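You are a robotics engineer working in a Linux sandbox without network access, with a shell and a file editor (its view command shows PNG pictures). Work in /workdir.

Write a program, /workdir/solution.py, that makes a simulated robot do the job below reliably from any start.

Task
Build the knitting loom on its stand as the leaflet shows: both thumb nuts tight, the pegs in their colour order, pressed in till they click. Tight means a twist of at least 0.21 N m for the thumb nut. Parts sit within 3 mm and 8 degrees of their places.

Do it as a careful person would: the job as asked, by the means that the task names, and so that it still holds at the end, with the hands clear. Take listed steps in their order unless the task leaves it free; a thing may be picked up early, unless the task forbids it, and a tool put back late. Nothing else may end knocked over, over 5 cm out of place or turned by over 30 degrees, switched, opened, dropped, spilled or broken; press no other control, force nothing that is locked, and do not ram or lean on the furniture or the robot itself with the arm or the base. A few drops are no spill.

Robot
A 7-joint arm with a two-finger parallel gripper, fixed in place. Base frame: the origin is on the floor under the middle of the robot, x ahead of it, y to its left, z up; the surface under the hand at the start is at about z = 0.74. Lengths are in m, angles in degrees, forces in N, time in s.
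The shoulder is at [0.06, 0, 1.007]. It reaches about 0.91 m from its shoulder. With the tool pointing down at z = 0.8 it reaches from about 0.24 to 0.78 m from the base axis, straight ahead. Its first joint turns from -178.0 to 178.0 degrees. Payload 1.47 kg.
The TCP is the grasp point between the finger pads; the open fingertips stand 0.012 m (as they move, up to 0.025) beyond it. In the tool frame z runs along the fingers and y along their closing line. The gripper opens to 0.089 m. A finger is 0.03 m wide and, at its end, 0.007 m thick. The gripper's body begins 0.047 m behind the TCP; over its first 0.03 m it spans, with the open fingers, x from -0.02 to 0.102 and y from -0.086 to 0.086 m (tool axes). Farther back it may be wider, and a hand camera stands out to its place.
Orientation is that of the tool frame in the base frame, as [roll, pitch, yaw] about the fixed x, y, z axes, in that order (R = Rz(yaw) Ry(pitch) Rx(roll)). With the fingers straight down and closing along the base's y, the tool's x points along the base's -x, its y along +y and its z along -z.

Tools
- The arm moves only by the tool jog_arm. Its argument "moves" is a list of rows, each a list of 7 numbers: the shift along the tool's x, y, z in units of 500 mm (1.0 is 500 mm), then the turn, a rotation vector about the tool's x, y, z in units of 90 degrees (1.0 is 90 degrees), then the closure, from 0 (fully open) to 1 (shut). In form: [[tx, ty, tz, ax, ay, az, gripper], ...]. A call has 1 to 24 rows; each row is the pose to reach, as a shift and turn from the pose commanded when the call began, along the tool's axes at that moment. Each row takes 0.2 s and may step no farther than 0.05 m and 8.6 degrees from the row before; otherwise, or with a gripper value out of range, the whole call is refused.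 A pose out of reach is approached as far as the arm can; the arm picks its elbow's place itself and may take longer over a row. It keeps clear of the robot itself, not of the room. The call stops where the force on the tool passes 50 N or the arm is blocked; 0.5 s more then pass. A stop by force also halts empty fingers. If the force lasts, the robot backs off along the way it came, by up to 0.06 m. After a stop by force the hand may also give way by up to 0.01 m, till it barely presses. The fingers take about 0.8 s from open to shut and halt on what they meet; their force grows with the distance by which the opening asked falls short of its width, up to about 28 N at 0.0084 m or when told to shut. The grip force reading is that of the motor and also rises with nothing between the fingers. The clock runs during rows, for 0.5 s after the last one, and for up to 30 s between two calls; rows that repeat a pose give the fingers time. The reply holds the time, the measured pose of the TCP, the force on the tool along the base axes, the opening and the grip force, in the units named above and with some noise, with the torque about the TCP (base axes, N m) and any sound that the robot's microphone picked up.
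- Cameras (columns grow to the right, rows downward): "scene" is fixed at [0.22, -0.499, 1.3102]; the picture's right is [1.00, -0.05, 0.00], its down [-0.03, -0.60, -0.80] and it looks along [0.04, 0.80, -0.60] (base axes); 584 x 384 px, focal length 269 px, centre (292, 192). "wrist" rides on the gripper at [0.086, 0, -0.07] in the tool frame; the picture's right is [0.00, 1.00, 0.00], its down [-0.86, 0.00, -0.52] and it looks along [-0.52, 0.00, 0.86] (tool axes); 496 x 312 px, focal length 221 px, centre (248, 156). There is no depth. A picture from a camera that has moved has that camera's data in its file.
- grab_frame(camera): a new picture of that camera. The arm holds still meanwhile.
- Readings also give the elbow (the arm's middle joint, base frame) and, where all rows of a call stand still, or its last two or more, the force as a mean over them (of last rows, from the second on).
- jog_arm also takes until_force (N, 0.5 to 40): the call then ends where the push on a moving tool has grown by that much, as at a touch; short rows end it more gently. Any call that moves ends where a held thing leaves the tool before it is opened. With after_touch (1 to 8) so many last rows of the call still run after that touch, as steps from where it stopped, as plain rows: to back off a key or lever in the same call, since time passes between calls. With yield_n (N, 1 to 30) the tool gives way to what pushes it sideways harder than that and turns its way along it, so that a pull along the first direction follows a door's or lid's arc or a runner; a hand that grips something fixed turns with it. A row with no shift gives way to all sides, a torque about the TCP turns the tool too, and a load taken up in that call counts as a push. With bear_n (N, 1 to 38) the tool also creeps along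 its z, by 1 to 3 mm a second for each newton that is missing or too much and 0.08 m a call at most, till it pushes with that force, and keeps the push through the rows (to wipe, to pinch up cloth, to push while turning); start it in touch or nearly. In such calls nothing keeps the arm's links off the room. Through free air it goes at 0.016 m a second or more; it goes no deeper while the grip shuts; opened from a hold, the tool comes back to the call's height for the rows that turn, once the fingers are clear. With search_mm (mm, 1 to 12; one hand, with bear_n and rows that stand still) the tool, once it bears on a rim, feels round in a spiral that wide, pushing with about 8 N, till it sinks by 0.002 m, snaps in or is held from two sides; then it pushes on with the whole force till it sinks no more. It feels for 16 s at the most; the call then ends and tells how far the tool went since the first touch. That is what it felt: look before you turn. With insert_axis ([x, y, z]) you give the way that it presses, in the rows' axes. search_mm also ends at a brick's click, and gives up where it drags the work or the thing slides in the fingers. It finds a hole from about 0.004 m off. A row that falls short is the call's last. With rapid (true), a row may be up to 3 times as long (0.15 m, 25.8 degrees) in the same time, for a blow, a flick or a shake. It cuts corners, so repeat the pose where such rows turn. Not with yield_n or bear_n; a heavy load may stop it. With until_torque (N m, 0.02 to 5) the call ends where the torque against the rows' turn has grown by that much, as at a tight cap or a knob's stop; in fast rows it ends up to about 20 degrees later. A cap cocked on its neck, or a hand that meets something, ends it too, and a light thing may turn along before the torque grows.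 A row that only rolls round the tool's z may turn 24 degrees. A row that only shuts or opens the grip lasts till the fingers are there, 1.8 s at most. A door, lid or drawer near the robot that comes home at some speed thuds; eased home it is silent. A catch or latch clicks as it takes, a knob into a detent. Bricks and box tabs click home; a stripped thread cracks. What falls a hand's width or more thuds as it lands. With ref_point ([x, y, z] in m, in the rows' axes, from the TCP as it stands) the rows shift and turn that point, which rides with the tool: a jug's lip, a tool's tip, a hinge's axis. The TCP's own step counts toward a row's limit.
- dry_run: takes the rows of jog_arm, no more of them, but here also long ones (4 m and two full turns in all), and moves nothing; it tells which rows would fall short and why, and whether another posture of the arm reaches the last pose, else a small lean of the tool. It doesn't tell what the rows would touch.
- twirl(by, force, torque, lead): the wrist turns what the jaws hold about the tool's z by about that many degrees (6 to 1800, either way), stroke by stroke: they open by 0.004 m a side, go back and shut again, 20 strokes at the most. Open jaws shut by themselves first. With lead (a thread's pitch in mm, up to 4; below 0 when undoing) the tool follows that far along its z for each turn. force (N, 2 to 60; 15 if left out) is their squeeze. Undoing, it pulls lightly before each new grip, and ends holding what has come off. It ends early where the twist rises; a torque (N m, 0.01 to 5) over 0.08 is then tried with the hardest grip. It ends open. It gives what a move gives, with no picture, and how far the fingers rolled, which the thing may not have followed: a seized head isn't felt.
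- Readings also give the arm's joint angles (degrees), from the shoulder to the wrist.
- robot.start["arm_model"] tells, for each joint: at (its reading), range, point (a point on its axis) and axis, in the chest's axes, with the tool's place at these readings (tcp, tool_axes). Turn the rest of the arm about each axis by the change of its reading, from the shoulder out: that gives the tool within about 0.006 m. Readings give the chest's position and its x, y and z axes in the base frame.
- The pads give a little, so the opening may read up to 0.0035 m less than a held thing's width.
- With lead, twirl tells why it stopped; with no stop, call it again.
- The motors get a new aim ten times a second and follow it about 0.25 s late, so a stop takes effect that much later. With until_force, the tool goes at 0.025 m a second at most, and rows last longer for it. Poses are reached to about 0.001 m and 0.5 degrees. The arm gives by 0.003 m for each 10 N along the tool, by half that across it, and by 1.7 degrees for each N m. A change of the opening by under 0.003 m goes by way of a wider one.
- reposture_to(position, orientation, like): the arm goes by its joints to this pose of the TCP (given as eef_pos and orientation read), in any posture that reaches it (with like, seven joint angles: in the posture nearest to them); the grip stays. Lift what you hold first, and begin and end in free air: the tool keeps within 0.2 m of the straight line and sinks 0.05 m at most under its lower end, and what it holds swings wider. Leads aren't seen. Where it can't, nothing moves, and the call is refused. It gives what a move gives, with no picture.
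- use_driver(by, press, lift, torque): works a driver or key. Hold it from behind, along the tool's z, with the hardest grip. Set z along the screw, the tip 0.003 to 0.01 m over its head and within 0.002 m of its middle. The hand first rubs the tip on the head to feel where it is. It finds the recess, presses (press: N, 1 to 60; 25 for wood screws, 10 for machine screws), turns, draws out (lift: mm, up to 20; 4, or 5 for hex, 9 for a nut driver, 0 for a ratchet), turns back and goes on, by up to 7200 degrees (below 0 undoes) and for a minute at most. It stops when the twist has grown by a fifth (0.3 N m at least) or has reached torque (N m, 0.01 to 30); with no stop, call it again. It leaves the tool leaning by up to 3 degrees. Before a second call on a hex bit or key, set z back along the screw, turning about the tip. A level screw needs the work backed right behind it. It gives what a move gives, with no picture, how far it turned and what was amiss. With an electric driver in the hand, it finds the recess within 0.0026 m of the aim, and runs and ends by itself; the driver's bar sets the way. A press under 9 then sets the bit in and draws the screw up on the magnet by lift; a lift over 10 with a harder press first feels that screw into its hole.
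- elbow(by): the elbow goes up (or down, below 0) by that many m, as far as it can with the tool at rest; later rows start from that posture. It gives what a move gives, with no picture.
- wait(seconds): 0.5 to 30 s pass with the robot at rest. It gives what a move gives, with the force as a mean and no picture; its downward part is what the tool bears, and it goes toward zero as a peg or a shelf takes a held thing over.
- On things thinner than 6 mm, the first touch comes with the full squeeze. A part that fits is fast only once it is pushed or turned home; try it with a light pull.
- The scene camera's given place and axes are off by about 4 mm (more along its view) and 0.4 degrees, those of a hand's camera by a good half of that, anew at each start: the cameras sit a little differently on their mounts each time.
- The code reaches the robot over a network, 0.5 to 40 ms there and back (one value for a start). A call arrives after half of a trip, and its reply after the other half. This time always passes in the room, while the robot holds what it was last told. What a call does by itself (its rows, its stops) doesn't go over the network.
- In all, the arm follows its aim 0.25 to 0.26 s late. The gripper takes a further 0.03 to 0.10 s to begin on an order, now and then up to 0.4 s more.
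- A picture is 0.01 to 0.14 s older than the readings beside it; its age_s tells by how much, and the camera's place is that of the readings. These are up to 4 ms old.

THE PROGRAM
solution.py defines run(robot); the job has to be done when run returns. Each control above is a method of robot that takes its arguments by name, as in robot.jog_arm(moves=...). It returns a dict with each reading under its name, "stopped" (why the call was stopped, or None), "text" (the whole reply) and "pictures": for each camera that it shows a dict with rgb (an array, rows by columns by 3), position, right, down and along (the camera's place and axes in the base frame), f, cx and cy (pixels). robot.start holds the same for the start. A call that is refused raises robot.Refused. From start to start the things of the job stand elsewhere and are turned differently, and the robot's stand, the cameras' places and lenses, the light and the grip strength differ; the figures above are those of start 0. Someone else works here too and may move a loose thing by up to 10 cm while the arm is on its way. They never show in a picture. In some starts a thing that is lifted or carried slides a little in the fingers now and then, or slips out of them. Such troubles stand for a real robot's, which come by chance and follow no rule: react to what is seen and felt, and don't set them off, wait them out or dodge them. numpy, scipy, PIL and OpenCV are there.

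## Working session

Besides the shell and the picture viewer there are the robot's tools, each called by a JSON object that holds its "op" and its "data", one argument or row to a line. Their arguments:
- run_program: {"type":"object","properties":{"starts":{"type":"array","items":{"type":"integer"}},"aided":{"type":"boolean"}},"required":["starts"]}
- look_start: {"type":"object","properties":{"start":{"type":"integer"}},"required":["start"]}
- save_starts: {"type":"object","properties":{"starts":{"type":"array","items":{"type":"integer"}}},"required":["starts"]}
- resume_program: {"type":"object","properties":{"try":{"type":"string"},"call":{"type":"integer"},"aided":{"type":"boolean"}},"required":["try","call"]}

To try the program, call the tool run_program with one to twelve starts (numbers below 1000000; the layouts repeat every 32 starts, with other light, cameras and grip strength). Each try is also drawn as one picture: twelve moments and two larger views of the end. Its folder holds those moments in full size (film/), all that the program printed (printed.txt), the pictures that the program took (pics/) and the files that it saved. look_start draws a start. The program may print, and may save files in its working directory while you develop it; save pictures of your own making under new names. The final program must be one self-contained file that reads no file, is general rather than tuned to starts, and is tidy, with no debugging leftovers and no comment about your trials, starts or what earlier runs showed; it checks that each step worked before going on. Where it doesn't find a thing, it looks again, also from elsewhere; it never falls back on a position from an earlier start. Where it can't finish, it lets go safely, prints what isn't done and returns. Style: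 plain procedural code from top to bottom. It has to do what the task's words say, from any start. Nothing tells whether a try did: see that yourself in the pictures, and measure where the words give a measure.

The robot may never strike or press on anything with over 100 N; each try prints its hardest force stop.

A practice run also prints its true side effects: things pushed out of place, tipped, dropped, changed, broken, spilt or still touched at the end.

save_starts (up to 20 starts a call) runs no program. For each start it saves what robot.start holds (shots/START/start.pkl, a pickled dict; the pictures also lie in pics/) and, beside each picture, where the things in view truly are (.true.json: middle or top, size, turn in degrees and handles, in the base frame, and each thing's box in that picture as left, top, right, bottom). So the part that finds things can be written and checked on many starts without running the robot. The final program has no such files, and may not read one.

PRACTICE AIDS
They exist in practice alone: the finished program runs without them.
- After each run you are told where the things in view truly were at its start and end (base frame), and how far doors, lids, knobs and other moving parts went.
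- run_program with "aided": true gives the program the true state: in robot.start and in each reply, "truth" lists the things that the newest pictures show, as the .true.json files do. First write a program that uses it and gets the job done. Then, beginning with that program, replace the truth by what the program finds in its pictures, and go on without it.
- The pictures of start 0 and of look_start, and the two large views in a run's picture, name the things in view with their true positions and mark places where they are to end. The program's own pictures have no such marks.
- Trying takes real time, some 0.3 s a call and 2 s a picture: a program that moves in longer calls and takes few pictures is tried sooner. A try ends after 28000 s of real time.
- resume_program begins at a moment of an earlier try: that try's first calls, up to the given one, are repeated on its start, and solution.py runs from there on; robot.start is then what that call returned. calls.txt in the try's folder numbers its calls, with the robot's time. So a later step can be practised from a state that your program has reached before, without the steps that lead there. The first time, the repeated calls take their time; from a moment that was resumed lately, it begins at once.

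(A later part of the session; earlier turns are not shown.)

```bash
cd /workdir && cat src/i_do.py src/j_run.py src/z_dev.py mk.py lg.sh
```

```text
# ---------------------------------------------------------------- handling

def swing(a, b):
    """The least turn that takes direction a to b."""
    return turn(unit(np.cross(a, b)), angle(a, b))


def confirm(robot, part):
    """Checks in a new picture that a part is still in its place, and refines that place."""
    view = take_picture(robot)
    review([view])
    if part["kind"] == "ring":
        fitted, count = fit_holes(part, [view], np.array([0.003, 0.003, 0.0003, 0.003, 0.003, 0.03]))
        there = count >= 3 and agreement(fitted, windows(fitted, [view], others_than(part)))[0] > 0.7
    else:
        seen = windows(part, [view], others_than(part))
        fitted = fit_outline(part, seen, [0.001, 0.001, 1e-5, 1e-4, 1e-4, 0.03], (2.5, 1.2, 0.7, 0.7))
        match, shown = agreement(fitted, seen)
        log("confirm", desc(part), (middle(fitted) - middle(part)) * 1000, angle(fitted["R"][:, 2], part["R"][:, 2]), match, shown) #dev
        there, fitted = (match > 0.5, fitted) if shown > 0.3 else (True, part)
    shift = middle(fitted) - middle(part)
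    if not there or np.linalg.norm(shift) > 0.003 or angle(fitted["R"][:, 2], part["R"][:, 2]) > 8:
        forget(part)
    if not all_known() and len(PARTS) < NOW["known"]:
        raise Trouble("a part is no longer where it was")
    if not part.get("entry"):
        part["p"] = part["p"] + shift / 2


def in_hand():
    """The held part's pose in the base frame."""
    held = NOW["held"]
    return dict(held["part"], p=NOW["p"] + NOW["R"] @ held["p"], R=NOW["R"] @ held["R"])


def check_grip():
    held = NOW["held"]
    if not held["width"] - 0.0045 < NOW["opening"] < held["span"] + 0.002:
        raise Trouble(f"the {held['part']['kind']} isn't in the grip")


def take(robot, part, stance):
    """Grips a part and lifts it."""
    hold, way = stance["hold"], stance["way"]
    set_opening(robot, stance["opening"])
    travel(robot, stance["q"], stance["p"] + way, stance["R"])
    planned = middle(part)
    confirm(robot, part)
    p = stance["p"] + middle(part) - planned
    if stance["opening"] - hold["span"] < WIDE_GAP - 0.001:
        servo(robot, p + way)
    if not move(robot, NOW["aim"] + p + 0.003 * unit(way) - stance["p"] - way, until_force=6):
        st("blocked") #dev
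        move(robot, p + way, stance["R"])
        ROOM["failed"].append((stance["p"], stance["R"]))
        forget(part)
        raise Trouble(f"the fingers were stopped on the way to a {part['kind']}")
    move(robot, NOW["aim"] - 0.003 * unit(way), step=0.001, until_force=6)
    servo(robot, p)
    st("at", p) #dev
    set_opening(robot, 0.0)
    st("shut", p) #dev
    tool = {"p": NOW["p"], "R": NOW["R"]}
    centre, R = within(tool, middle(part)), hold["R"]
    if part["kind"] != "ring":
        axis = part["R"][:, 2] @ tool["R"]
        axis = axis * np.sign(axis @ R[:, 2])
        R = R if hold["span"] == LENGTH[part["kind"]] else swing(R[:, 2], axis * [1, 0, 1]) @ R
    centre[1] = middle(dict(hold, kind=part["kind"]))[1]
    NOW["held"] = dict(hold, part=part, R=R, p=centre - middle({"kind": part["kind"], "p": 0, "R": R}))
    check_grip()
    move(robot, NOW["aim"] + way, step=0.02)
    check_grip()


def see_held(view, floor=None):
    """Corrects the held part's pose from a picture; floor is the height of what it stands on, if it does."""
    held, tool = NOW["held"], {"p": NOW["p"], "R": NOW["R"]}
    part = dict(held["part"], p=held["p"], R=held["R"])
    view = dict(view, position=within(tool, view["position"]), axes=view["axes"] @ tool["R"], open=np.ones_like(view["open"]))
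    if part["kind"] == "ring":
        fitted, count = fit_holes(part, [view], np.array([0.003, 0.001, 0.003, 0.02, 0.05, 0.03]))
        good = count >= 4
    else:
        behind = [dict(other, p=within(tool, other["p"]), R=tool["R"].T @ other["R"]) for other in others_than(held["part"])]
        level = {"p": within(tool, np.r_[NOW["p"][:2], floor or 0]), "R": tool["R"].T}
        floors = [solid(level, [0, 0, -0.1], [0.3, 0.3, 0.1])] if floor else []
        seen = windows(part, [view], behind)
        fitted = fit_outline(part, seen, [0.0005, 0.0003, 0.0005, 0.01, 0.01, 0.01], (2.5, 2.5, 1.2, 0.7, 0.7), floors)
        count = agreement(part, seen)[0], *agreement(fitted, seen)
        good = count[1] > 0.6 and count[2] > 0.4
    log("held", count, (fitted["p"] - part["p"]) * 1000, angle(fitted["R"][:, 2], part["R"][:, 2])) #dev
    if good and (part["kind"] == "ring" or floor):
        held.update(p=fitted["p"], R=fitted["R"])


def pose_for(goal, R):
    """The tool's pose, with axes near R, that puts the held part at a goal."""
    held = NOW["held"]
    if goal["kind"] == "ring":
        R = max(symmetries(goal) @ held["R"].T, key=lambda axes: np.trace(axes.T @ R))
    else:
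        R = swing(R @ held["R"][:, 2], goal["R"][:, 2] * np.sign(goal["R"][:, 2] @ R @ held["R"][:, 2])) @ R
    return middle(goal) - R @ middle(dict(held, kind=goal["kind"])), R


def hover_over(robot, goal):
    """Carries the held part over a goal and looks at both. Gives the stance and the goal as it is now."""
    for attempt in range(3):
        for gap in (LEAVE_GAP, NARROW_GAP):
            stance = stances(goal, [NOW["held"]], obstacles(NOW["held"]["part"]), gap)[0]
            if "hold" in stance:
                break
        else:
            raise Trouble(f"the {goal['kind']} can't be put there in this grip")
        travel(robot, stance["q"], stance["p"] + stance["way"], stance["R"])
        view = take_picture(robot)
        check_grip()
        see_held(view)
        if not goal["built"]:
            return stance, goal
        stand, match, shown = fit_stand([view], 0.001)
        off = np.linalg.norm(placed(stand, within(ROOM["stand"], goal["p"])) - goal["p"])
        log("hover stand", off * 1000, match, shown) #dev
        if attempt > 0 or shown < 0.1 or (match > 0.8 and off < 0.003):
            if goal["kind"] == "peg":
                track_ring([view], 0.001)
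            return stance, loom_places(goal["kind"], goal["colour"])[goal["number"]]
        locate_loom(robot)
        goal = loom_places(goal["kind"], goal["colour"])[goal["number"]]


def above(goal):
    """How far the held part is over its seat."""
    return middle(in_hand())[2] - middle(goal)[2]


def enter(robot, goal, axes):
    """Lowers the held part onto its rod or into its hole, trying all round if it stands on the rim."""
    entry, pressed = goal["entry"], goal["built"] and goal["kind"] == "peg"
    offsets = np.vstack([np.zeros((2, 3)), 0.0018 * turn(UP, [0, 180, 60, 240, 120, 300])[:, 0]])
    for k, offset in enumerate(offsets):
        p, R = pose_for(goal, axes)
        p = p + offset + (entry + 0.003) * UP
        if not move(robot, p, R, until_force=5):
            st("early", p) #dev
            see_held(take_picture(robot), goal["p"][2] + entry)
            move(robot, NOW["aim"] + 0.006 * UP)
            continue
        servo(robot, p)
        st("over", p) #dev
        move(robot, NOW["aim"] - 0.011 * UP, step=0.001, until_force=6 if pressed else 4)
        st("down", p, entry - above(goal)) #dev
        check_grip()
        if entry - above(goal) > (0.003 if pressed else 0.0045):
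            return
        if k in (0, 3):
            view = take_picture(robot)
            see_held(view, goal["p"][2] + entry)
        move(robot, NOW["aim"] + 0.005 * UP)
    raise Trouble(f"the {goal['kind']} doesn't go in")


def lower(robot, goal, rest):
    """Lets the held part down till it bears, which it should do that far over its seat."""
    for _ in range(3):
        if above(goal) - rest > 0.006:
            move(robot, NOW["aim"] - (above(goal) - rest - 0.004) * UP, until_force=8)
        move(robot, NOW["aim"] - np.clip(above(goal) - rest + 0.003, 0.002, 0.01) * UP, step=0.001, until_force=4)
        st("lower", None, above(goal) - rest) #dev
        check_grip()
        if above(goal) - rest < 0.0025:
            return
        p, R = pose_for(goal, NOW["R"])
        move(robot, np.r_[p[:2], NOW["p"][2] + 0.002], R, yield_n=3)
    raise Trouble(f"the {goal['kind']} sticks on its way down")


def press_home(robot, goal):
    for force in (14, 24):
        move(robot, NOW["aim"] - (above(goal) + 0.0004 * force) * UP, step=0.001, until_force=force)
        st("press", None, above(goal)) #dev
        if NOW["clicked"]:
            return
    raise Trouble("the peg doesn't click in")


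def put(robot, goal):
    """Brings the held part to a goal, lets go of it there and lifts the hand."""
    part = NOW["held"]["part"]
    stance, goal = hover_over(robot, goal)
    top, NOW["clicked"] = NOW["aim"][2], False
    try:
        if goal["entry"]:
            enter(robot, goal, stance["R"])
        else:
            p, R = pose_for(goal, stance["R"])
            move(robot, p + 0.005 * UP, R, until_force=5)
        if goal["built"] and goal["kind"] == "peg":
            press_home(robot, goal)
        else:
            lower(robot, goal, THREAD_LENGTH if goal["built"] and goal["kind"] == "nut" else 0)
        if NOW["reply"]["ft_force"][2] > 5:
            move(robot, NOW["aim"] + 0.0002 * NOW["reply"]["ft_force"][2] * UP)
        part.update(p=goal["p"], R=goal["R"], built=goal["built"], entry=goal["entry"])
        set_opening(robot, stance["opening"])
        st("open") #dev
        NOW["held"] = None
    finally:
        move(robot, np.r_[NOW["aim"][:2], top], step=0.03)
    if not goal["entry"]:
        forget(part)
        search(robot, middle(goal))


def push(robot, shove):
    """Shoves a part along, and finds it again."""
    part = shove["part"]
    set_opening(robot, PUSH_OPENING)
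    travel(robot, shove["q"], shove["p"] + 0.06 * UP, shove["R"])
    confirm(robot, part)
    move(robot, shove["p"] + 0.018 * UP, until_force=5)
    servo(robot, shove["p"] + 0.018 * UP)
    if move(robot, NOW["aim"] - 0.018 * UP, step=0.003, until_force=5):
        servo(robot, shove["p"])
        st("plough", shove["p"]) #dev
        move(robot, NOW["aim"] + shove["shift"], step=0.004, until_force=7)
        st("pushed", shove["p"] + shove["shift"]) #dev
        move(robot, NOW["aim"] - 0.003 * unit(shove["shift"]))
    gone = np.linalg.norm((NOW["p"] - shove["p"])[:2])
    move(robot, NOW["aim"] + 0.06 * UP)
    ROOM["failed"].append((shove["p"], shove["R"]))
    forget(part)
    search(robot, middle(part) + gone * unit(shove["shift"]))
    if gone < 0.005:
        raise Trouble(f"a {part['kind']} can't be pushed")


def tighten(robot, nut):
    """Runs a nut down its thread until the twist is there."""
    start = dict(nut, p=nut["p"] + THREAD_LENGTH * UP, rise=0.02)
    stance = stances(start, holds("nut")[:1], obstacles(nut), LEAVE_GAP)[0]
    if "hold" not in stance:
        raise Trouble("the nut is out of reach")
    set_opening(robot, stance["opening"])
    travel(robot, stance["q"], stance["p"] + stance["way"], stance["R"])
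    move(robot, stance["p"], until_force=6)
    servo(robot, stance["p"])
    for _ in range(4):
        reply = note(robot.twirl(by=900, lead=THREAD_PITCH, torque=NUT_TORQUE, force=30))
        st("twirl", stance["p"]) #dev
        NOW["grip"] = 1 - NOW["opening"] / FULL_OPENING
        nut["tight"] = "rose to the torque" in reply["text"]
        if nut["tight"]:
            break
    move(robot, NOW["aim"] + 0.025 * UP - 0.001 * outward(nut["p"]))
    if not nut["tight"]:
        raise Trouble("the nut doesn't come tight")


def empty_hand(robot):
    """Puts down whatever the hand still holds, and looks for it if it is lost."""
    if NOW["held"] is None:
        return
    part, where = NOW["held"]["part"], middle(in_hand())
    if NOW["opening"] > 0.004:
        move(robot, NOW["aim"] + 0.03 * UP)
        for goal in rest_places(part) + rack_places(part):
            try:
                check_grip()
                return put(robot, goal)
            except Trouble:
                continue
        where = middle(in_hand())
        move(robot, NOW["aim"] - (where[2] - ROOM["board"]["p"][2]) * UP, step=0.004, until_force=4)
    set_opening(robot, NOW["held"]["span"] + LEAVE_GAP)
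    NOW["held"] = None
    move(robot, np.r_[NOW["aim"][:2], max(NOW["aim"][2], ROOM["board"]["p"][2] + 0.1)])
    forget(part)
    search(robot, np.r_[where[:2], floor_under(where[None])[0] + 0.01])


# ---------------------------------------------------------------- the job

def amid_frame(part):
    """What stands around a part by the time it is needed, loose parts aside."""
    count = {"sleeve": 0, "ring": 1}.get(part["kind"], 3)
    frame = [place for step in STEPS[:count] for place in vacant(*step)]
    return obstacles(*loose()) + [body for place in frame for body in part_solids(place)]


def plan_clearing():
    """A move that must be made before the frame goes up: off the stand, or out of a corner. None if there is none."""
    stand = furniture()[3]
    for part in loose():
        later = amid_frame(part)
        on_stand = distance(stand, middle(part)[None] * [1, 1, 0] + stand["p"][2] * UP)[0] < 0
        if not on_stand and (part.get("free") is part["p"] or can_take(part, later, WIDE_GAP)
                             or can_take(part, later, NARROW_GAP, True)):
            part["free"] = part["p"]
            continue
        move = plan_aside(part, balls([stand["p"]], 0.01)[None]) or plan_freeing(part, obstacles(*loose()) if on_stand else later)
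        if move:
            return move


def plan_step(kind, colour):
    parts = loose(kind, colour)
    move = plan(parts, vacant(kind, colour))
    for part in parts:
        move = move or plan_freeing(part, obstacles(*loose()))
    return move


def advance(robot):
    """Makes the next move of the job. Tells whether there was one left."""
    slack = [part for part in PARTS if part["built"] and part["kind"] == "nut" and not part.get("tight")]
    if slack:
        tighten(robot, slack[0])
        return True
    step = next((step for step in STEPS if vacant(*step)), None)
    if step is None:
        return False
    if not loose(*step):
        search(robot, None)
        if not loose(*step):
            raise GiveUp(f"a {step[1]} {step[0]} is nowhere to be found")
    move = plan_clearing() if len(vacant(*STEPS[0])) == 2 else None
    if move is None and (step[0] != "peg" or len(vacant(*STEPS[3])) == 4):
        locate_loom(robot)
    move = move or plan_step(*step)
    if move is None:
        for part in loose(*step):
            forget(part)
            search(robot, middle(part))
        raise Trouble(f"there is no way to grip a {step[1]} {step[0]}")
    logmove(move) #dev
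    NOW.update(known=len(PARTS), target=middle(move["part"]))
    if "shift" in move:
        push(robot, move)
    else:
        take(robot, move["part"], move["take"])
        put(robot, move["goal"])
    return True


def run(robot):
    robot = Rec(robot) #dev
    learn_arm(robot.start)
    NOW.update(held=None, grip=0.0, target=None)
    ROOM["failed"] = []
    note(robot.start)
    troubles = 0
    try:
        begin(robot) #dev survey(robot)
        for _ in range(120):
            dump(robot); limits(troubles) #dev
            try:
                if not advance(robot):
                    break
            except Trouble as trouble:
                log("TROUBLE", trouble) #dev
                troubles += 1
                empty_hand(robot)
                if troubles > 15:
                    raise GiveUp(trouble)
                if len(PARTS) < NOW.get("known", 0):
                    search(robot, NOW["target"])
        locate_loom(robot)
    except (Trouble, GiveUp) as trouble:
        print("Stopped:", trouble)
    print("troubles", troubles) #dev


import pickle, time, os
np.set_printoptions(suppress=True,linewidth=200,precision=4,legacy='1.25')
T0=time.time()
def fmt(a):
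    if isinstance(a,np.ndarray): return str(a.round(4 if np.abs(a).max()<1.2 and a.size==3 and np.abs(a).min()>0.74 else 2))
    if isinstance(a,(float,np.floating)): return f'{a:.2f}'
    if isinstance(a,tuple): return '('+' '.join(map(fmt,a))+')'
    return str(a)
def log(*a):
    with open('log.txt','a') as f: print(f"{NOW['reply']['time_s']:.0f}s c{Rec.calls} a{Rec.n-1}",*map(fmt,a),file=f)
def desc(p):
    b=within(ROOM['board'],middle(p)); return f"{p['colour'][0]}{p['kind']}({b[0]:.3f},{b[1]:.3f},{b[2]:.3f} t{angle(p['R'][:,2],UP):.0f} az{bearing(p['R'][:,2]@ROOM['board']['R']):.0f})"
def st(tag,p=None,d=None):
    r=NOW['reply']; extra=[l[:150] for l in r['text'].split('\n') if l.split(':')[0] not in('time_s','eef_pos','orientation','ft_force','moment','gripper_width','grip_force','joint angles','elbow','chest position','chest axes','mean force') and 'joints allow' not in l and 'truth' not in l]
    log(' ',tag,'' if p is None else ((NOW['p']-p)*1000).round(1),'' if d is None else f'd={d*1000:.1f}','F',r['ft_force'],'M',r['moment'],'w',f"{r['gripper_width']*1000:.1f}",*extra)
def logmove(m):
    if 'shift' in m: log('PUSH',desc(m['part']),m['shift']@ROOM['board']['R']*1000,round(angle(m['R'][:,2],-UP)),f'real {time.time()-T0:.0f}')
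    else: h=m['take']['hold']; log('MOVE',desc(m['part']),'lean',h['lean'],'w',round(h['width']*1000),'open',round(m['take']['opening']*1000),'->',desc(m['goal']),'built' if m['goal']['built'] else 'rest',round(m['cost']),f'real {time.time()-T0:.0f}')
def dump(robot):
    pickle.dump((ARM,ROOM,PARTS,{k:v for k,v in NOW.items() if k!='reply'}),open(f's{Rec.calls:04d}.pkl','wb'))
class Rec:
    n=0; calls=0
    def __init__(s,r): s.r=r; s.start=r.start; s.Refused=r.Refused; pickle.dump(r.start,open('start.pkl','wb'))
    def __getattr__(s,k):
        def call(**a):
            Rec.calls+=1; r=getattr(s.r,k)(**a)
            if k=='grab_frame' and a['camera']=='wrist':
                pickle.dump({'c':r['pictures']['wrist'],'truth':r.get('truth'),'now':{k:NOW[k] for k in('p','R','q','opening','held')},'parts':PARTS,'room':ROOM},open(f'a{Rec.n:02d}.pkl','wb')); Rec.n+=1
            return r
        return call
STATE=None; MAXREAL=2400; MAXTROUBLE=3; EXPERIMENT=None
def begin(robot):
    if STATE is None: survey(robot)
    else:
        import base64
        A,R_,P,N=pickle.loads(base64.b64decode(STATE)); ARM.update(A); ROOM.update(R_); PARTS[:]=P; NOW.update(N); note(robot.start,(NOW['aim'],NOW['aim axes'])); Rec.calls=CALL0
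    if EXPERIMENT:
        EXPERIMENT(robot); raise GiveUp('experiment over')
def limits(troubles):
    if time.time()-T0>MAXREAL: raise GiveUp('dev time limit')
    if troubles>MAXTROUBLE: raise GiveUp('dev trouble limit')
# mk.py [state.pkl] [exp.py] [NAME=value ...] : builds the dev solution.py
import sys,glob,base64,ast,re
s=''.join(open(f).read() for f in sorted(glob.glob('/workdir/src/*.py')))
for a in sys.argv[1:]:
    if a.endswith('.pkl'): s+='STATE=%r\nCALL0=%d\n'%(base64.b64encode(open(a,'rb').read()).decode(),int(a[-8:-4]))
    elif a.endswith('.py'): s+=open(a).read()+'\nEXPERIMENT=experiment\n'
    else: s+=a+'\n'
ast.parse(s); open('/workdir/solution.py','w').write(s)
# lg.sh folder : compact log
sed -e 's/the force on the tool changed by as much as was asked.*//' -e 's/stopped in row/row/' -e 's/ \+/ /g' -e 's/, /,/g' -e 's/ M \[[^]]*\]//' $1/log.txt | cut -c1-${2:-170}
```

```bash
cd /workdir && ls runs | tail -12 && sh lg.sh runs/023_start71 150 | head -90
```

```text
019_start73
020_start73
021_start73
022_start73
023_start64
023_start66
023_start71
023_start73
023_start77
023_start83
024_start64
x17_start46
88s c63 a19 PUSH ypeg(0.270,0.006,0.017 t90 az29) [34. -0. 0.] 0 real 168
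106s c67 a20 confirm ypeg(0.270,0.006,0.017 t90 az29) [ 0.42 0.05 -0. ] 1.16 0.90 0.93
112s c71 a20 plough [-0.3 0.2 0.6] F [0.3,-0.3,-0.2] w 0.01
115s c72 a20 pushed [ 1.1 -0.5 0.6] F [-0.4,-0.3,-0.1] w 0.01
124s c82 a22 search 0 2 17
132s c88 a24 stand [-0.32 0.46 0. ] 0.49 0.98 1.78
132s c88 a24 MOVE wsleeve(-0.002,-0.172,0.028 t0 az-74) lean 0 w 20 open 30 -> wsleeve(0.107,0.050,0.054 t0 az-58) built 73 real 218
136s c92 a25 confirm wsleeve(-0.002,-0.172,0.028 t0 az-74) [-0.09 0.25 0. ] 0.00 0.87 0.99
141s c94 a25 at [-0.2 -0.1 0.3] F [-0.8,-0.7,0.8] w 0.03
142s c95 a25 shut [-0.2 -0.2 0.2] F [0.1,-0.8,-0.3] w 0.02
146s c99 a26 held (0.83 0.84 1.02) [ 1.33 -0.63 -0.37] 0.90
146s c99 a26 hover stand 0.26 0.98 0.97
149s c102 a26 over [-0.1 0.5 -0.1] F [0.9,0.0,-0.5] w 0.02
151s c103 a26 down [ 0.4 1. -3.6] d=0.6 F [1.2,-0.6,0.7] w 0.02 row 10: 
152s c105 a27 held (0.80 0.85 1.02) [ 0.64 -1.12 -0.66] 0.44
157s c111 a27 over [0.9 0.4 0.5] F [0.2,0.5,-0.5] w 0.02
160s c112 a27 down [ -0.4 -0.4 -10.5] d=7.5 F [1.0,-0.2,0.5] w 0.02
163s c114 a27 lower d=69.3 F [0.5,-0.7,1.2] w 0.02 row 4: 
166s c117 a27 lower d=68.9 F [1.9,0.2,-0.7] w 0.02 row 5: 
170s c120 a27 lower d=68.9 F [0.4,-0.2,0.6] w 0.02 row 5: 
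171s c122 a27 TROUBLE the sleeve sticks on its way down
176s c126 a28 held (0.65 0.76 1.02) [ 1.86 -0.31 3.59] 2.40
181s c128 a28 lower d=-0.7 F [-0.2,0.0,0.3] w 0.02 row 8: 
182s c129 a28 open F [0.1,0.3,-0.1] w 0.03
193s c138 a30 search 0 2 17
201s c145 a32 stand [ 0.04 -0.01 0. ] -0.01 0.98 1.78
201s c145 a32 MOVE wsleeve(-0.201,-0.067,0.037 t0 az83) lean 0 w 20 open 30 -> wsleeve(0.107,0.050,0.054 t0 az-55) built 62 real 328
206s c149 a33 confirm wsleeve(-0.201,-0.067,0.037 t0 az83) [-0.34 -0.17 0. ] 0.00 0.82 1.01
211s c152 a33 at [-0.5 0.2 -0. ] F [0.6,-0.2,-0.1] w 0.03
212s c153 a33 shut [-0.5 0.2 -0. ] F [-0.4,-0.8,-0.3] w 0.02
216s c157 a34 held (0.79 0.84 1.02) [ 0.09 -0.61 -1.24] 0.58
216s c157 a34 hover stand 0.73 0.98 0.97
218s c158 a34 over [-0.2 -0.3 0.4] F [0.2,-0.4,-0.5] w 0.02
220s c159 a34 down [ 0.6 -0.5 -10.2] d=7.2 F [1.6,-0.7,0.3] w 0.02
226s c161 a34 lower d=0.3 F [1.0,0.1,1.4] w 0.02 row 6: 
227s c162 a34 open F [-0.8,0.3,-0.5] w 0.03
235s c169 a36 stand [-0.05 1.3 0. ] 0.40 0.98 1.65
235s c169 a36 MOVE wsleeve(-0.190,-0.174,0.011 t89 az-93) lean 120 w 20 open 30 -> wsleeve(-0.104,0.050,0.054 t0 az-51) built 180 real 386
241s c173 a37 confirm wsleeve(-0.190,-0.174,0.011 t89 az-93) [1.12 0.94 0.01] 0.16 0.89 0.98
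245s c175 a37 at [-0.1 -0. -0.2] F [0.1,-0.5,0.1] w 0.03
246s c176 a37 shut [-0.1 -0. -0.2] F [0.5,-0.1,0.3] w 0.02
254s c183 a38 held (0.77 0.86 1.00) [ 3.8 -1.01 -3.47] 1.96
254s c183 a38 hover stand 2.05 0.98 0.27
256s c185 a38 over [ 0.3 -0.1 0.4] F [0.4,0.4,0.5] w 0.02
258s c186 a38 down [-0.8 -0.3 -2.9] d=-0.1 F [-1.5,0.2,0.7] w 0.02 row 8: 
259s c188 a39 held (0.76 0.83 1.00) [ 1.52 -0.76 0.99] 0.42
262s c192 a39 over [-0.3 -0.2 0.2] F [0.3,0.4,0.2] w 0.02
264s c193 a39 down [-0.1 -0.1 -3.4] d=0.3 F [-0.1,-1.2,-0.3] w 0.02 row 8: 
267s c196 a39 over [ 0. -0.2 -0.3] F [0.3,-0.7,0.4] w 0.02
268s c197 a39 down [-0.2 0.1 -2.5] d=-0.3 F [-0.8,-0.2,0.2] w 0.02 row 5: 
270s c199 a39 over [ 0.5 0.1 -0.2] F [0.4,0.0,-0.3] w 0.02
272s c200 a39 down [ 0.6 0. -2.1] d=-0.9 F [0.4,0.3,0.1] w 0.02 row 6: 
272s c202 a40 held (0.83 0.83 1.00) [ 0.07 0.27 -0.27] 0.54
276s c206 a40 over [ 0.2 -0. -0.6] F [0.4,0.4,-0.7] w 0.02
278s c207 a40 down [ -0.1 0.7 -11.2] d=8.1 F [-0.5,-0.3,0.3] w 0.02
284s c209 a40 lower d=1.7 F [0.2,0.6,0.7] w 0.02 row 6: 
285s c210 a40 open F [0.6,0.5,-0.4] w 0.03
293s c217 a42 stand [-0.13 -0.22 0. ] -0.02 0.98 1.59
293s c217 a42 MOVE wring(-0.297,0.036,0.016 t0 az147) lean 0 w 31 open 46 -> wring(0.001,0.051,0.089 t0 az-51) built 70 real 481
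305s c226 a43 at [-0.2 0.1 -0.2] F [-0.6,0.3,0.6] w 0.05
306s c227 a43 shut [-0.2 0.1 -0.1] F [0.7,-1.1,0.3] w 0.03
312s c232 a44 held 9 [-1.01 1.07 0.11] 0.19
312s c232 a44 hover stand 2.24 0.99 0.35
313s c233 a44 over [-0.4 -0.3 0.1] F [0.0,-0.7,-1.6] w 0.03
316s c234 a44 down [ 0.2 0. -11.4] d=8.5 F [0.5,-0.3,-1.8] w 0.03
319s c236 a44 lower d=12.5 F [-0.3,0.5,1.6] w 0.03 row 5: 
322s c239 a44 lower d=12.6 F [0.0,0.2,1.2] w 0.03 row 3: 
325s c242 a44 lower d=11.9 F [-0.5,-0.7,0.7] w 0.03 row 3: 
327s c244 a44 TROUBLE the ring sticks on its way down
331s c249 a45 held 9 [ 0.09 -0.98 -1.95] 1.36
336s c252 a45 lower d=4.9 F [0.1,0.5,0.8] w 0.03 row 5: 
338s c254 a45 lower d=4.9 F [-0.8,0.2,1.1] w 0.03 row 5: 
341s c257 a45 lower d=4.7 F [-0.3,-1.2,1.0] w 0.03 row 4: 
348s c262 a46 held 9 [2.46 1.2 0.36] 2.57
354s c265 a46 lower d=3.5 F [-0.4,-0.7,1.4] w 0.03 row 6: 
356s c267 a46 lower d=3.9 F [-0.3,0.6,0.3] w 0.03 row 5: 
358s c269 a46 lower d=3.9 F [-0.5,-0.3,0.0] w 0.03 row 6: 
374s c281 a48 search 0 2 17
380s c287 a50 stand [0.03 0.18 0. ] 0.25 0.98 1.66
380s c287 a50 MOVE wring(-0.380,-0.029,0.012 t3 az-179) lean 0 w 31 open 46 -> wring(0.001,0.051,0.089 t0 az-48) built 74 real 614
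390s c293 a51 at [ 0.3 -0.2 -0. ] F [0.4,0.9,-0.5] w 0.05
391s c294 a51 shut [0.3 0. 0.2] F [-0.1,0.6,0.5] w 0.03
396s c299 a52 held 9 [1.24 0.52 0.3 ] 0.31
396s c299 a52 hover stand 2.28 0.98 0.37
398s c301 a52 over [ 0.4 0.1 -0. ] F [0.8,0.2,-1.0] w 0.03
401s c302 a52 down [ 0.5 0.2 -9.7] d=6.6 F [-0.7,-2.5,-0.9] w 0.03
403s c304 a52 lower d=13.2 F [-0.3,-0.6,0.2] w 0.03 row 4: 
407s c307 a52 lower d=12.7 F [0.6,0.0,0.1] w 0.03 row 5: 
410s c310 a52 lower d=11.9 F [-0.5,-0.3,-0.1] w 0.03 row 4: 
412s c312 a52 TROUBLE the ring sticks on its way down
```

```bash
cd /workdir && sh lg.sh runs/023_start66 140 | head -130; cat dev.py t23.py
```

```text
99s c64 a19 stand [0.4 0.32 0. ] -0.11 0.98 1.79
99s c64 a19 MOVE wsleeve(0.097,-0.084,0.037 t0 az-48) lean 0 w 20 open 30 -> wsleeve(-0.103,0.050,0.054 t0 az-49) built 63 real 191
104s c68 a20 confirm wsleeve(0.097,-0.084,0.037 t0 az-48) [-0.62 -0.16 0. ] 0.00 0.81 0.93
111s c73 a20 at [0. 0.1 0.1] F [0.7,0.2,0.3] w 0.03
113s c74 a20 shut [-0.3 -1. -0. ] F [0.6,0.3,0.7] w 0.02
117s c78 a21 held (0.75 0.81 0.96) [ 2.84 -1.68 -3.49] 0.66
117s c78 a21 hover stand 0.42 0.98 0.98
118s c79 a21 over [-0.4 0. -0.2] F [-0.6,-0.6,0.1] w 0.02
121s c80 a21 down [ 0.1 -0.5 -11.9] d=8.9 F [1.1,-0.7,0.9] w 0.02
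125s c82 a21 lower d=59.1 F [0.3,-1.5,-0.1] w 0.02
131s c85 a21 lower d=-0.7 F [3.1,-0.9,1.2] w 0.02 row 9: 
132s c86 a21 open F [0.2,-0.1,-0.3] w 0.03
140s c93 a23 stand [-0.41 0.38 0. ] 0.01 0.98 1.66
140s c93 a23 MOVE wsleeve(0.172,-0.135,0.037 t0 az-153) lean 0 w 20 open 30 -> wsleeve(0.106,0.051,0.054 t0 az-48) built 64 real 263
145s c97 a24 confirm wsleeve(0.172,-0.135,0.037 t0 az-153) [-0.27 0.17 0. ] 0.00 0.85 0.99
149s c99 a24 at [-0. 0. 0.4] F [-0.5,1.4,0.7] w 0.03
151s c100 a24 shut [-0. 0. 0.4] F [0.6,0.3,0.1] w 0.02
155s c104 a25 held (0.76 0.86 1.01) [ 3.27 -0.97 -1.93] 1.17
155s c104 a25 hover stand 1.09 0.99 0.95
156s c105 a25 over [ 0. 0. -0.3] F [0.1,-0.2,0.2] w 0.02
158s c106 a25 down [ 0.6 0.6 -3.7] d=0.7 F [-1.2,-0.3,-0.8] w 0.02 row 9: 
159s c108 a26 held (0.76 0.85 1.01) [ 3.19 -0.66 -1.29] 1.84
162s c112 a26 over [ 0.4 0.3 -0.3] F [-1.0,-0.3,-0.5] w 0.02
165s c113 a26 down [ 1. -0. -11.7] d=8.7 F [-0.1,0.5,-0.1] w 0.02
170s c115 a26 lower d=1.6 F [-0.4,0.2,0.6] w 0.02 row 6: 
172s c116 a26 open F [-0.7,-0.6,-0.7] w 0.03
179s c123 a28 stand [0.6 0.04 0. ] 0.18 0.99 1.60
179s c123 a28 MOVE wring(-0.283,-0.026,0.016 t0 az-132) lean 0 w 31 open 46 -> wring(0.002,0.051,0.089 t0 az-44) built 74 real 330
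189s c129 a29 at [ 0.1 -0.6 -0.1] F [0.1,0.6,-0.4] w 0.05
190s c130 a29 shut [ 0.1 -0.8 -0.1] F [0.0,-0.5,-0.4] w 0.03
196s c136 a30 held 9 [ 0.79 0.74 -0.38] 0.12
196s c136 a30 hover stand 0.90 0.99 0.36
198s c139 a30 over [ 0.5 0.2 -0.4] F [0.0,0.1,-1.8] w 0.03
201s c140 a30 down [ 0.1 0.3 -10. ] d=6.8 F [-2.2,-2.9,0.2] w 0.03
205s c142 a30 lower d=3.5 F [0.3,-0.1,-1.0] w 0.03
208s c144 a30 lower d=0.0 F [-0.3,1.5,0.4] w 0.03 row 8: 
210s c145 a30 open F [-0.7,0.0,0.5] w 0.04
217s c152 a32 stand [0.51 0.57 0. ] -0.10 0.98 0.77
217s c152 a32 ring 19 [-0.68 -0.94 0.21] -0.08
217s c152 a32 MOVE ynut(0.022,-0.176,0.007 t0 az27) lean 0 w 28 open 38 -> ynut(-0.103,0.051,0.103 t0 az-41) built 89 real 394
222s c156 a33 confirm ynut(0.022,-0.176,0.007 t0 az27) [-0.49 0.31 0. ] 0.00 0.92 1.02
228s c160 a33 at [ 0.4 -0.2 -0.3] F [-0.2,-0.3,1.0] w 0.04
229s c161 a33 shut [ 0.3 -0.4 -0.2] F [0.8,-0.3,-0.5] w 0.03
234s c165 a34 held (0.74 0.89 0.99) [ 2.37 -1.42 1.24] 1.75
234s c165 a34 hover stand 0.70 0.98 0.50
237s c168 a34 over [ 0.1 -0. -0.1] F [0.3,0.2,0.1] w 0.03
239s c169 a34 down [ 0. -0. -0.2] d=-2.8 F [-0.3,-0.7,-0.4] w 0.03 row 4: 
240s c171 a35 held (0.76 0.88 0.99) [ 0.89 -1.62 2.14] 2.50
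241s c173 a35 over [-0. -0. 0.5] F [-0.8,-0.2,-0.4] w 0.03
244s c174 a35 down [ 0.7 -0. -10.9] d=7.9 F [-0.1,-0.1,-0.2] w 0.03
245s c175 a35 lower d=1.4 F [-1.4,-0.8,-0.5] w 0.03 row 3: 
246s c176 a35 open F [0.0,-0.2,0.3] w 0.04
312s c181 a35 twirl [ 0.7 -1.5 -2.9] F [0.3,0.7,0.3] w 0.04 fingers rolled: 900.0 strokes: 7
373s c182 a35 twirl [ 0.2 -1.1 -6.4] F [0.8,0.0,0.5] w 0.04 fingers rolled: 900.0 strokes: 7
410s c183 a35 twirl [ 0.2 -1.4 -8.7] F [0.0,-0.2,-1.2] w 0.04 fingers rolled: 373.0 strokes: 5 stopped: the twist at the wrist rose to the t
418s c191 a37 stand [-0.69 0.77 -0. ] 0.27 0.98 0.79
418s c191 a37 ring 19 [-0.1 -0.06 0.08] -0.07
418s c191 a37 MOVE ynut(-0.110,-0.176,0.007 t0 az72) lean 0 w 28 open 38 -> ynut(0.106,0.053,0.103 t0 az-37) built 94 real 774
423s c195 a38 confirm ynut(-0.110,-0.176,0.007 t0 az72) [-0.04 -0.08 0. ] 0.00 0.90 1.02
430s c201 a38 at [ 0.7 0.1 -0.9] F [0.1,0.1,-0.5] w 0.04
431s c202 a38 shut [ 0.7 0.2 -0.8] F [0.1,-0.2,0.7] w 0.03
435s c206 a39 held (0.89 0.91 0.97) [ 1.26 -0.62 -0.95] 1.41
435s c206 a39 hover stand 1.26 0.98 0.52
438s c209 a39 over [ 0.5 -0. -0.2] F [-0.3,0.4,-0.8] w 0.03
440s c210 a39 down [ 0.8 -0.2 -1.4] d=-1.6 F [-0.5,0.1,0.6] w 0.03 row 6: 
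441s c212 a40 held (0.87 0.90 0.99) [-0.77 -1.35 0.9 ] 2.07
443s c215 a40 over [ 0.2 -0.1 -0.6] F [0.3,0.1,-0.3] w 0.03
445s c216 a40 down [ 0.2 -0.2 -3.4] d=0.4 F [-0.3,0.0,-0.8] w 0.03 row 7: 
449s c222 a40 over [-0.3 -0.3 -0.3] F [0.8,-0.1,-0.4] w 0.03
451s c223 a40 down [-0.2 -0.7 -2.5] d=-0.5 F [0.3,1.0,-0.3] w 0.03 row 6: 
453s c226 a40 over [-0.3 -0. -0.3] F [0.5,0.7,-1.5] w 0.03
455s c227 a40 down [-0. -0.3 -2.9] d=-0.1 F [0.2,-0.5,0.5] w 0.03 row 7: 
456s c229 a41 held (0.91 0.91 0.98) [-0.35 0.14 0.1 ] 1.36
460s c235 a41 over [-0.6 -0.7 -0.1] F [0.1,0.4,-0.9] w 0.03
463s c236 a41 down [-0.9 0.1 -3.4] d=0.4 F [0.2,0.5,0.4] w 0.03 row 8: 
465s c239 a41 over [-0.3 0.1 -0.2] F [-0.1,0.4,-0.4] w 0.03
467s c240 a41 down [ 0.5 -1.5 -3. ] d=-0.0 F [-0.4,-0.4,1.0] w 0.03 row 8: 
471s c246 a41 over [0.9 0.1 0.5] F [0.1,0.6,0.3] w 0.03
473s c247 a41 down [ 0.6 -0.8 -2.6] d=-0.4 F [-0.5,-0.3,0.4] w 0.03 row 6: 
474s c249 a41 over [-0.2 0.2 -0.2] F [0.0,-0.3,-0.3] w 0.03
476s c250 a41 down [-0.5 0.3 -2.4] d=-0.6 F [-0.8,-0.3,0.2] w 0.03 row 5: 
477s c252 a41 TROUBLE the nut doesn't go in
482s c257 a42 held (0.81 0.88 1.00) [1.35 0.09 0.43] 1.58
488s c259 a42 lower d=0.9 F [-0.1,0.2,0.3] w 0.03 row 6: 
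489s c260 a42 open F [-0.7,-1.0,0.0] w 0.04
501s c271 a44 search 0 2 17
507s c277 a46 stand [-0.34 -0.28 0. ] -0.01 0.98 0.83
507s c277 a46 ring 20 [ 0.47 0.31 -0.13] 0.00
507s c277 a46 MOVE ynut(-0.421,-0.088,0.007 t0 az-12) lean 0 w 28 open 38 -> ynut(0.106,0.052,0.103 t0 az-36) built 72 real 942
512s c281 a47 confirm ynut(-0.421,-0.088,0.007 t0 az-12) [-0.13 -0.48 0. ] 0.00 0.90 1.02
519s c287 a47 at [0.4 0.2 0.1] F [0.3,-0.1,0.4] w 0.04
521s c288 a47 shut [ 0.1 -0.3 0.3] F [-0.3,-0.3,0.6] w 0.03
527s c293 a48 held (0.89 0.93 0.97) [ 0.91 -0.88 -0.53] 1.31
527s c293 a48 hover stand 0.73 0.98 0.51
530s c295 a48 over [-0.4 0.3 -0.2] F [0.0,0.9,-1.3] w 0.03
531s c296 a48 down [-0.3 0.2 -1. ] d=-2.0 F [0.8,-0.5,0.9] w 0.03 row 5: 
532s c298 a49 held (0.88 0.91 0.99) [-0.71 -0.98 1.32] 1.92
534s c300 a49 over [-0.3 -0.2 -0.3] F [0.0,0.3,-0.6] w 0.03
537s c301 a49 down [ -0.2 -0.4 -11. ] d=8.0 F [1.4,0.1,-0.8] w 0.03
538s c302 a49 lower d=1.3 F [0.2,-1.0,0.1] w 0.03 row 3: 
539s c303 a49 open F [0.1,-0.9,1.1] w 0.04
596s c308 a49 twirl [ 0.6 -1.6 -2.5] F [-0.5,-0.5,-0.6] w 0.04 fingers rolled: 900.0 strokes: 6
658s c309 a49 twirl [ 1.1 -1.1 -5. ] F [0.1,-0.2,1.1] w 0.04 fingers rolled: 880.0 strokes: 6
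704s c310 a49 twirl [-0.4 -2. -8.1] F [0.2,0.8,0.2] w 0.04 fingers rolled: 403.0 strokes: 5 stopped: the twist at the wrist rose to the torq
711s c318 a51 stand [-0.33 0.46 0. ] -0.16 0.98 0.79
711s c318 a51 ring 18 [-0.39 -0.37 0.17] -0.05
711s c318 a51 MOVE ppeg(0.328,-0.046,0.024 t0 az-106) lean 0 w 14 open 24 -> ppeg(0.015,-0.003,0.109 t0 az-33) built 63 real 1395
716s c322 a52 confirm ppeg(0.328,-0.046,0.024 t0 az-106) [-1.43 0.15 0. ] 0.00 0.94 0.99
721s c324 a52 at [0.3 0.4 0.4] F [-0.1,-0.2,-0.4] w 0.02
722s c325 a52 shut [ 0.1 -0.5 0.3] F [0.4,0.0,0.1] w 0.01
726s c329 a53 held (0.77 0.89 0.96) [ 0.85 -0.7 -0.37] 1.32
726s c329 a53 hover stand 0.63 0.99 0.33
726s c329 a53 ring 9 [-0.13 0.38 -0.12] -0.02
729s c331 a53 over [0.3 0.2 0.4] F [-0.8,0.4,-0.2] w 0.01
731s c332 a53 down [ 0.7 0.1 -3. ] d=0.0 F [0.1,0.2,0.9] w 0.01 row 9: 
732s c334 a54 held (0.75 0.86 0.73) [ 0.66 -0.8 -0.08] 0.91
737s c340 a54 over [0.2 0.3 0.5] F [0.1,-0.6,-0.3] w 0.01
740s c341 a54 down [-0.3 0.2 -7.5] d=4.5 F [-2.0,-0.9,5.2] w 0.01
743s c342 a54 press d=-0.3 F [-1.1,-0.6,12.4] w 0.01 heard: snap
745s c344 a54 open F [0.0,-0.3,0.0] w 0.02
746s c345 a54 MOVE ppeg(0.355,-0.106,0.024 t0 az-31) lean 0 w 14 open 24 -> ppeg(0.053,0.065,0.109 t0 az-33) built 60 real 1467
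750s c349 a55 confirm ppeg(0.355,-0.106,0.024 t0 az-31) [-1.25 0.18 0. ] 0.00 0.96 0.98
758s c355 a55 at [-0.3 0.7 -1. ] F [-0.3,0.0,0.6] w 0.02
759s c356 a55 shut [-0.3 0.7 -1. ] F [-0.7,0.4,0.0] w 0.01
764s c361 a56 held (0.86 0.93 0.88) [-0.15 -0.52 0.7 ] 0.35
764s c361 a56 hover stand 1.10 0.97 0.51
764s c361 a56 ring 8 [ 0.05 -0.38 -0.05] 0.02
769s c366 a56 over [ 0.4 -0.7 -0.2] F [0.5,0.4,-0.2] w 0.01
772s c367 a56 down [ 0.5 -0.5 -7.8] d=4.8 F [0.6,-0.2,3.9] w 0.01
774s c368 a56 press d=-1.0 F [0.4,-1.4,10.6] w 0.01 heard: snap
import sys,pickle,glob,time,json
import numpy as np, cv2
np.set_printoptions(suppress=True,linewidth=200,precision=4)
for f in sorted(glob.glob('/workdir/src/[a-y]_*.py')): exec(compile(open(f).read(),f,'exec'))
L=lambda f:pickle.load(open(f,'rb'))
def bgr(a): return np.clip(a,0,255).astype(np.uint8)[...,::-1].copy()
def tile(ims,cols,name='/workdir/v/a.png',s=1):
    ims=list(ims)
    while len(ims)%cols: ims.append(ims[0]*0)
    o=np.vstack([np.hstack(ims[k:k+cols]) for k in range(0,len(ims),cols)])
    cv2.imwrite(name,o if s==1 else cv2.resize(o,None,fx=s,fy=s,interpolation=cv2.INTER_AREA if s<1 else cv2.INTER_CUBIC))
def load(folder):
    st=L(folder+'/start.pkl'); learn_arm(st); sc=as_view(st['pictures']['scene']); s=find_stand_roughly(sc); PARTS.clear()
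    ROOM.clear(); ROOM.update({'stand':s,'board':{'p':placed(s,[0,-0.05,-STAND_TOP]),'R':s['R']},'scene camera':sc['position'],'mount':np.zeros(6)}); ROOM['page']=page_at(-0.012,0.183,0,0.02)
    NOW.update(held=None); views=[]; T={}
    for f in sorted(glob.glob(folder+'/a*.pkl')):
        d=L(f); NOW.update(d['now']); v=as_view(d['c']); v['open']=1-shadow(v,spread(carried(),NOW['p'][None],NOW['R'][None])[0]).astype(np.float32); views.append(v)
        for t in d['truth'] or []:
            T[t['name'],tuple(np.round(t['centre'],3))]=t
    out=[]
    for t in T.values():
        if not any(o['name']==t['name'] and np.linalg.norm(np.subtract(o['centre'],t['centre']))<.005 for o in out): out.append(t)
    return views,out
SETS=sorted(glob.glob('/workdir/runs/016_start*'))
CLEAN=sorted(glob.glob('/workdir/runs/017_start*'))
def ready(f):
    V,T=load(f); r=calibrate(V); return [remounted(v,ROOM['mount']) for v in V],T,r
def tpose(t):
    n=t['name']; kind='peg' if 'peg' in n else 'nut' if 'nut' in n else 'sleeve' if 'sleeve' in n else 'ring' if 'ring' in n else None
    return kind,(n.split()[0] if kind=='peg' else 'yellow' if kind=='nut' else 'wood')
def compare(T,verbose=False):
    out=[];E=[]
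    for t in T:
        kind,col=tpose(t)
        if kind is None: continue
        c=[p for p in PARTS if p['kind']==kind and p['colour']==col]
        p=min(c,key=lambda p:np.linalg.norm(middle(p)-t['centre']),default=None)
        if p is None or np.linalg.norm(middle(p)-t['centre'])>.01: out.append(f'MISS {col} {kind} {t["centre"]} {t["tilt"]}'); continue
        e=(middle(p)-t['centre'])*1000; tl=angle(p['R'][:,2],UP); dt=tl-t['tilt']
        if kind=='sleeve': dt=min(tl,180-tl)-min(t['tilt'],180-t['tilt'])
        E.append([*e,dt])
        if verbose or np.abs(e).max()>2.6 or abs(dt)>4: out.append(f'{col} {kind} e{e.round(1)} tilt {tl:.0f}/{t["tilt"]}'+(f' yaw {(bearing(p["R"][:,0])-t["yaw"]+90)%180-90:.1f}' if kind=='ring' else ''))
    return out,np.array(E)
def full(f):
    V,T=load(f); calibrate(V); balance_white(V); return [prepared(v) for v in V],T
def overlay(v,things,s=2):
    im=cv2.resize(bgr(v['rgb']),None,fx=s,fy=s,interpolation=cv2.INTER_CUBIC); v2=dict(v,f=v['f']*s,centre=(v['centre']+.5)*s-.5)
    for t in things:
        m=(silhouette(v2,t,(0,0),im.shape[1::-1])>.5).astype(np.uint8)
        cv2.drawContours(im,cv2.findContours(cv2.dilate(m,np.ones((3,3))),cv2.RETR_LIST,cv2.CHAIN_APPROX_NONE)[0],-1,(0,255,0),1)
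    return im
def crops(V,P,things,colour,n=4,half=.03,px=200):
    vs=[v for v in V if shows(v,np.array([P]))[0]]; vs.sort(key=lambda v:np.linalg.norm(v['position']-P)); out=[]
    for v in vs[:n]:
        k=px/(2*half*v['f']/((P-v['position'])@v['axes'][2])); c=project(v,P)
        M=np.array([[k,0,px/2-k*c[0]],[0,k,px/2-k*c[1]]]); w=lambda x:cv2.warpAffine(x,M,(px,px),flags=cv2.INTER_CUBIC)
        im=bgr(w(v['rgb'])); m=bgr(np.dstack([w(v['masks'][colour])*255]*3)); v2=dict(v,f=v['f']*k,centre=M@[*v['centre'],1])
        for t in things:
            s=(silhouette(v2,t,(0,0),(px,px))>.5).astype(np.uint8)
            cv2.drawContours(m,cv2.findContours(s,cv2.RETR_LIST,cv2.CHAIN_APPROX_NONE)[0],-1,(0,0,255),1)
        out+=[im,m]
    return out+[np.zeros((px,px,3),np.uint8)]*(2*n-len(out))
def cached(f):
    import os; g=f+'/found.pkl'; V,T=full(f)
    if os.path.exists(g): PARTS[:]=L(g)
    else: find_ring(V); find_parts(V); pickle.dump(PARTS,open(g,'wb'))
    return V,T
from dev import *
def state(f):
    A,R_,P,N=L(f); ARM.update(A); ROOM.clear(); ROOM.update(R_); PARTS[:]=P; NOW.update(N)
if __name__=='__main__':
    state('runs/023_start64/s0388.pkl'); m=plan_step('peg','pink'); NOW['opening']=m['take']['opening']
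    print(NOW['q']); 
    for q in route(m['take']['q']): print(q.round(0),forward(q[None])[0],forward(q[None])[1][0][:,2])
    state('runs/023_start64/s0361.pkl'); m=plan_step('peg','pink'); NOW['opening']=.014; NOW['q']=m['take']['q']; NOW['held']=dict(m['take']['hold'],part=m['part'])
    s=stances(m['goal'],[NOW['held']],obstacles(m['part']),LEAVE_GAP)[0]
    print(NOW['q']); 
    for q in route(s['q']): print(q.round(0),forward(q[None])[0],forward(q[None])[1][0][:,2])
    print(ARM['limits'].T)
```

```bash
cd /workdir && grep -h "TROUBLE" runs/023_*/log.txt | cut -c1-420; cat runs/023_*/printed.txt | cut -c1-300; cat e2.py; cat runs/024_start64/log.txt | cut -c1-300 | tail -30
```

```text
133s c94 a23 TROUBLE the sleeve sticks on its way down
795s c372 a56 TROUBLE the arm refused a move (it found no way there; nothing moved)
820s c390 a59 TROUBLE the arm refused a move (it found no way there; nothing moved)
477s c252 a41 TROUBLE the nut doesn't go in
171s c122 a27 TROUBLE the sleeve sticks on its way down
327s c244 a44 TROUBLE the ring sticks on its way down
412s c312 a52 TROUBLE the ring sticks on its way down
159s c101 a25 TROUBLE a peg can't be pushed
225s c139 a31 TROUBLE a peg can't be pushed
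395s c268 a50 TROUBLE the nut isn't in the grip
208s c157 a30 TROUBLE the ring sticks on its way down
Stopped: dev trouble limit
troubles 3
Stopped: dev time limit
troubles 1
Stopped: dev trouble limit
troubles 3
Stopped: dev trouble limit
troubles 3
Stopped: dev time limit
troubles 1
Stopped: dev time limit
troubles 0
def begin(robot):
    def go(q):
        q=np.array(q,float); p,R=forward(q[None])[:2]
        try:
            r=robot.reposture_to(position=p[0].tolist(),like=q.tolist(),orientation=Rotation.from_matrix(R[0]).as_euler('xyz',degrees=True).tolist())
            note(r); log(q,p[0],'->',np.array(r['joint angles']),r['stopped'])
        except robot.Refused as e:
            log(q,p[0],'REFUSED',e)
            sh=(p[0]-NOW['p'])@NOW['R']; sp=Rotation.from_matrix(NOW['R'].T@R[0]).as_rotvec(degrees=True)
            try: log('   dry',robot.dry_run(moves=[[*(sh/.5),*(sp/90),0.8]])['text'][:600])
            except Exception as e: log('   dry',e)
    move(robot,NOW['aim'],opening=.014,rest=1)
    go([30,-5,0,110,0,60,-100])
    go([4,-3,20,138,24,7,-64])
    go([-12,20,34,143,-7,-38,-10])
    go([4,-3,20,138,24,7,-64])
    go([-12,10,34,143,-7,-30,-10])
    go([-12,10,34,135,-7,-38,-10])
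    go([-12,10,34,130,-7,-20,-10])
    go([-12,10,34,140,-7,-38,90])
    go([-12,10,34,140,-7,-38,160])
    go([30,-5,0,110,0,60,-100])
    go([105,5,-3,135,-87,51,135])
    go([111,-13,1,164,-75,57,135])
    go([105,5,-3,135,-87,51,135])
    go([111,-13,1,158,-75,57,135])
    go([111,-13,1,153,-75,57,135])
    go([111,-13,1,160,0,57,0])
    go([111,-13,1,164,0,57,0])
    go([111,-13,1,168,0,40,0])
    raise GiveUp('x')
def experiment(robot): pass
3s c2 a-1 [  30.   -5.    0.  110.    0.   60. -100.] [0.51 0.26 1.07] -> [  30.7   -4.9   -1.   109.9    0.3   60.1 -100.4] None
5s c3 a-1 [  4.  -3.  20. 138.  24.   7. -64.] [0.56 0.2  0.96] -> [ 13.2  -3.   10.7 138.3  22.8   6.5 -63.2] None
6s c4 a-1 [-12.  20.  34. 143.  -7. -38. -10.] [0.58 0.24 0.92] -> [-11.3  19.9  33.3 143.   -6.9 -38.   -9.6] None
8s c5 a-1 [  4.  -3.  20. 138.  24.   7. -64.] [0.56 0.2  0.96] -> [ -1.9  -3.2  26.  138.   25.3   6.9 -65.1] None
10s c6 a-1 [-12.  10.  34. 143.  -7. -30. -10.] [0.59 0.24 0.96] -> [-12.6  10.1  34.6 143.1  -6.9 -30.1 -10.2] None
12s c7 a-1 [-12.  10.  34. 135.  -7. -38. -10.] [0.63 0.25 1.07] -> [-11.7   9.9  34.  135.1  -6.3 -37.9 -10.4] None
14s c8 a-1 [-12.  10.  34. 130.  -7. -20. -10.] [0.64 0.25 1.04] -> [-11.4  10.   33.5 130.2  -6.6 -20.4 -10.2] None
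16s c9 a-1 [-12.  10.  34. 140.  -7. -38.  90.] [0.61 0.24 1.03] -> [-12.4  10.   34.5 140.   -6.7 -38.   89.6] None
18s c10 a-1 [-12.  10.  34. 140.  -7. -38. 160.] [0.61 0.24 1.03] -> [-16.5  10.7  39.1 140.1  -5.6 -38.1 158.1] None
24s c11 a-1 [  30.   -5.    0.  110.    0.   60. -100.] [0.51 0.26 1.07] -> [  24.7   -5.1    5.1  110.1    0.4   59.9 -100.2] None
30s c12 a-1 [105.   5.  -3. 135. -87.  51. 135.] [0.1  0.51 0.91] -> [ 98.2   5.1   4.  134.9 -87.3  51.7 135.1] None
30s c13 a-1 [111. -13.   1. 164. -75.  57. 135.] [0.11 0.32 0.85] REFUSED it found no way there; nothing moved
30s c14 a-1    dry would fall short: row 1 (row 1: the arm would meet the robot's body; short by 0.02 m and 1.0 degrees; no clear posture reaches the last pose from here; it does with the tool turned by [-6.0, -6.0, -12.0] degrees about the base axes)
30s c15 a-1 [105.   5.  -3. 135. -87.  51. 135.] [0.1  0.51 0.91] -> [ 98.2   5.1   4.  134.9 -87.2  51.7 135. ] None
32s c16 a-1 [111. -13.   1. 158. -75.  57. 135.] [0.09 0.36 0.88] -> [107.1 -13.1   4.7 158.2 -74.9  56.1 135.1] None
32s c17 a-1 [111. -13.   1. 153. -75.  57. 135.] [0.07 0.39 0.91] -> [106.6 -13.1   5.4 153.  -74.2  56.4 134.4] None
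32s c18 a-1 [111. -13.   1. 160.   0.  57.   0.] [-0.02  0.19  0.8 ] REFUSED it found no way there; nothing moved
32s c19 a-1    dry every row is in reach
32s c20 a-1 [111. -13.   1. 164.   0.  57.   0.] [-0.    0.16  0.79] REFUSED it found no way there; nothing moved
32s c21 a-1    dry every row is in reach
32s c22 a-1 [111. -13.   1. 168.   0.  40.   0.] [-0.02  0.19  0.77] REFUSED it found no way there; nothing moved
32s c23 a-1    dry would fall short: row 1 (row 1: the arm would meet the robot's body; short by 0.206 m and 82.0 degrees; no clear posture reaches the last pose from here)
```

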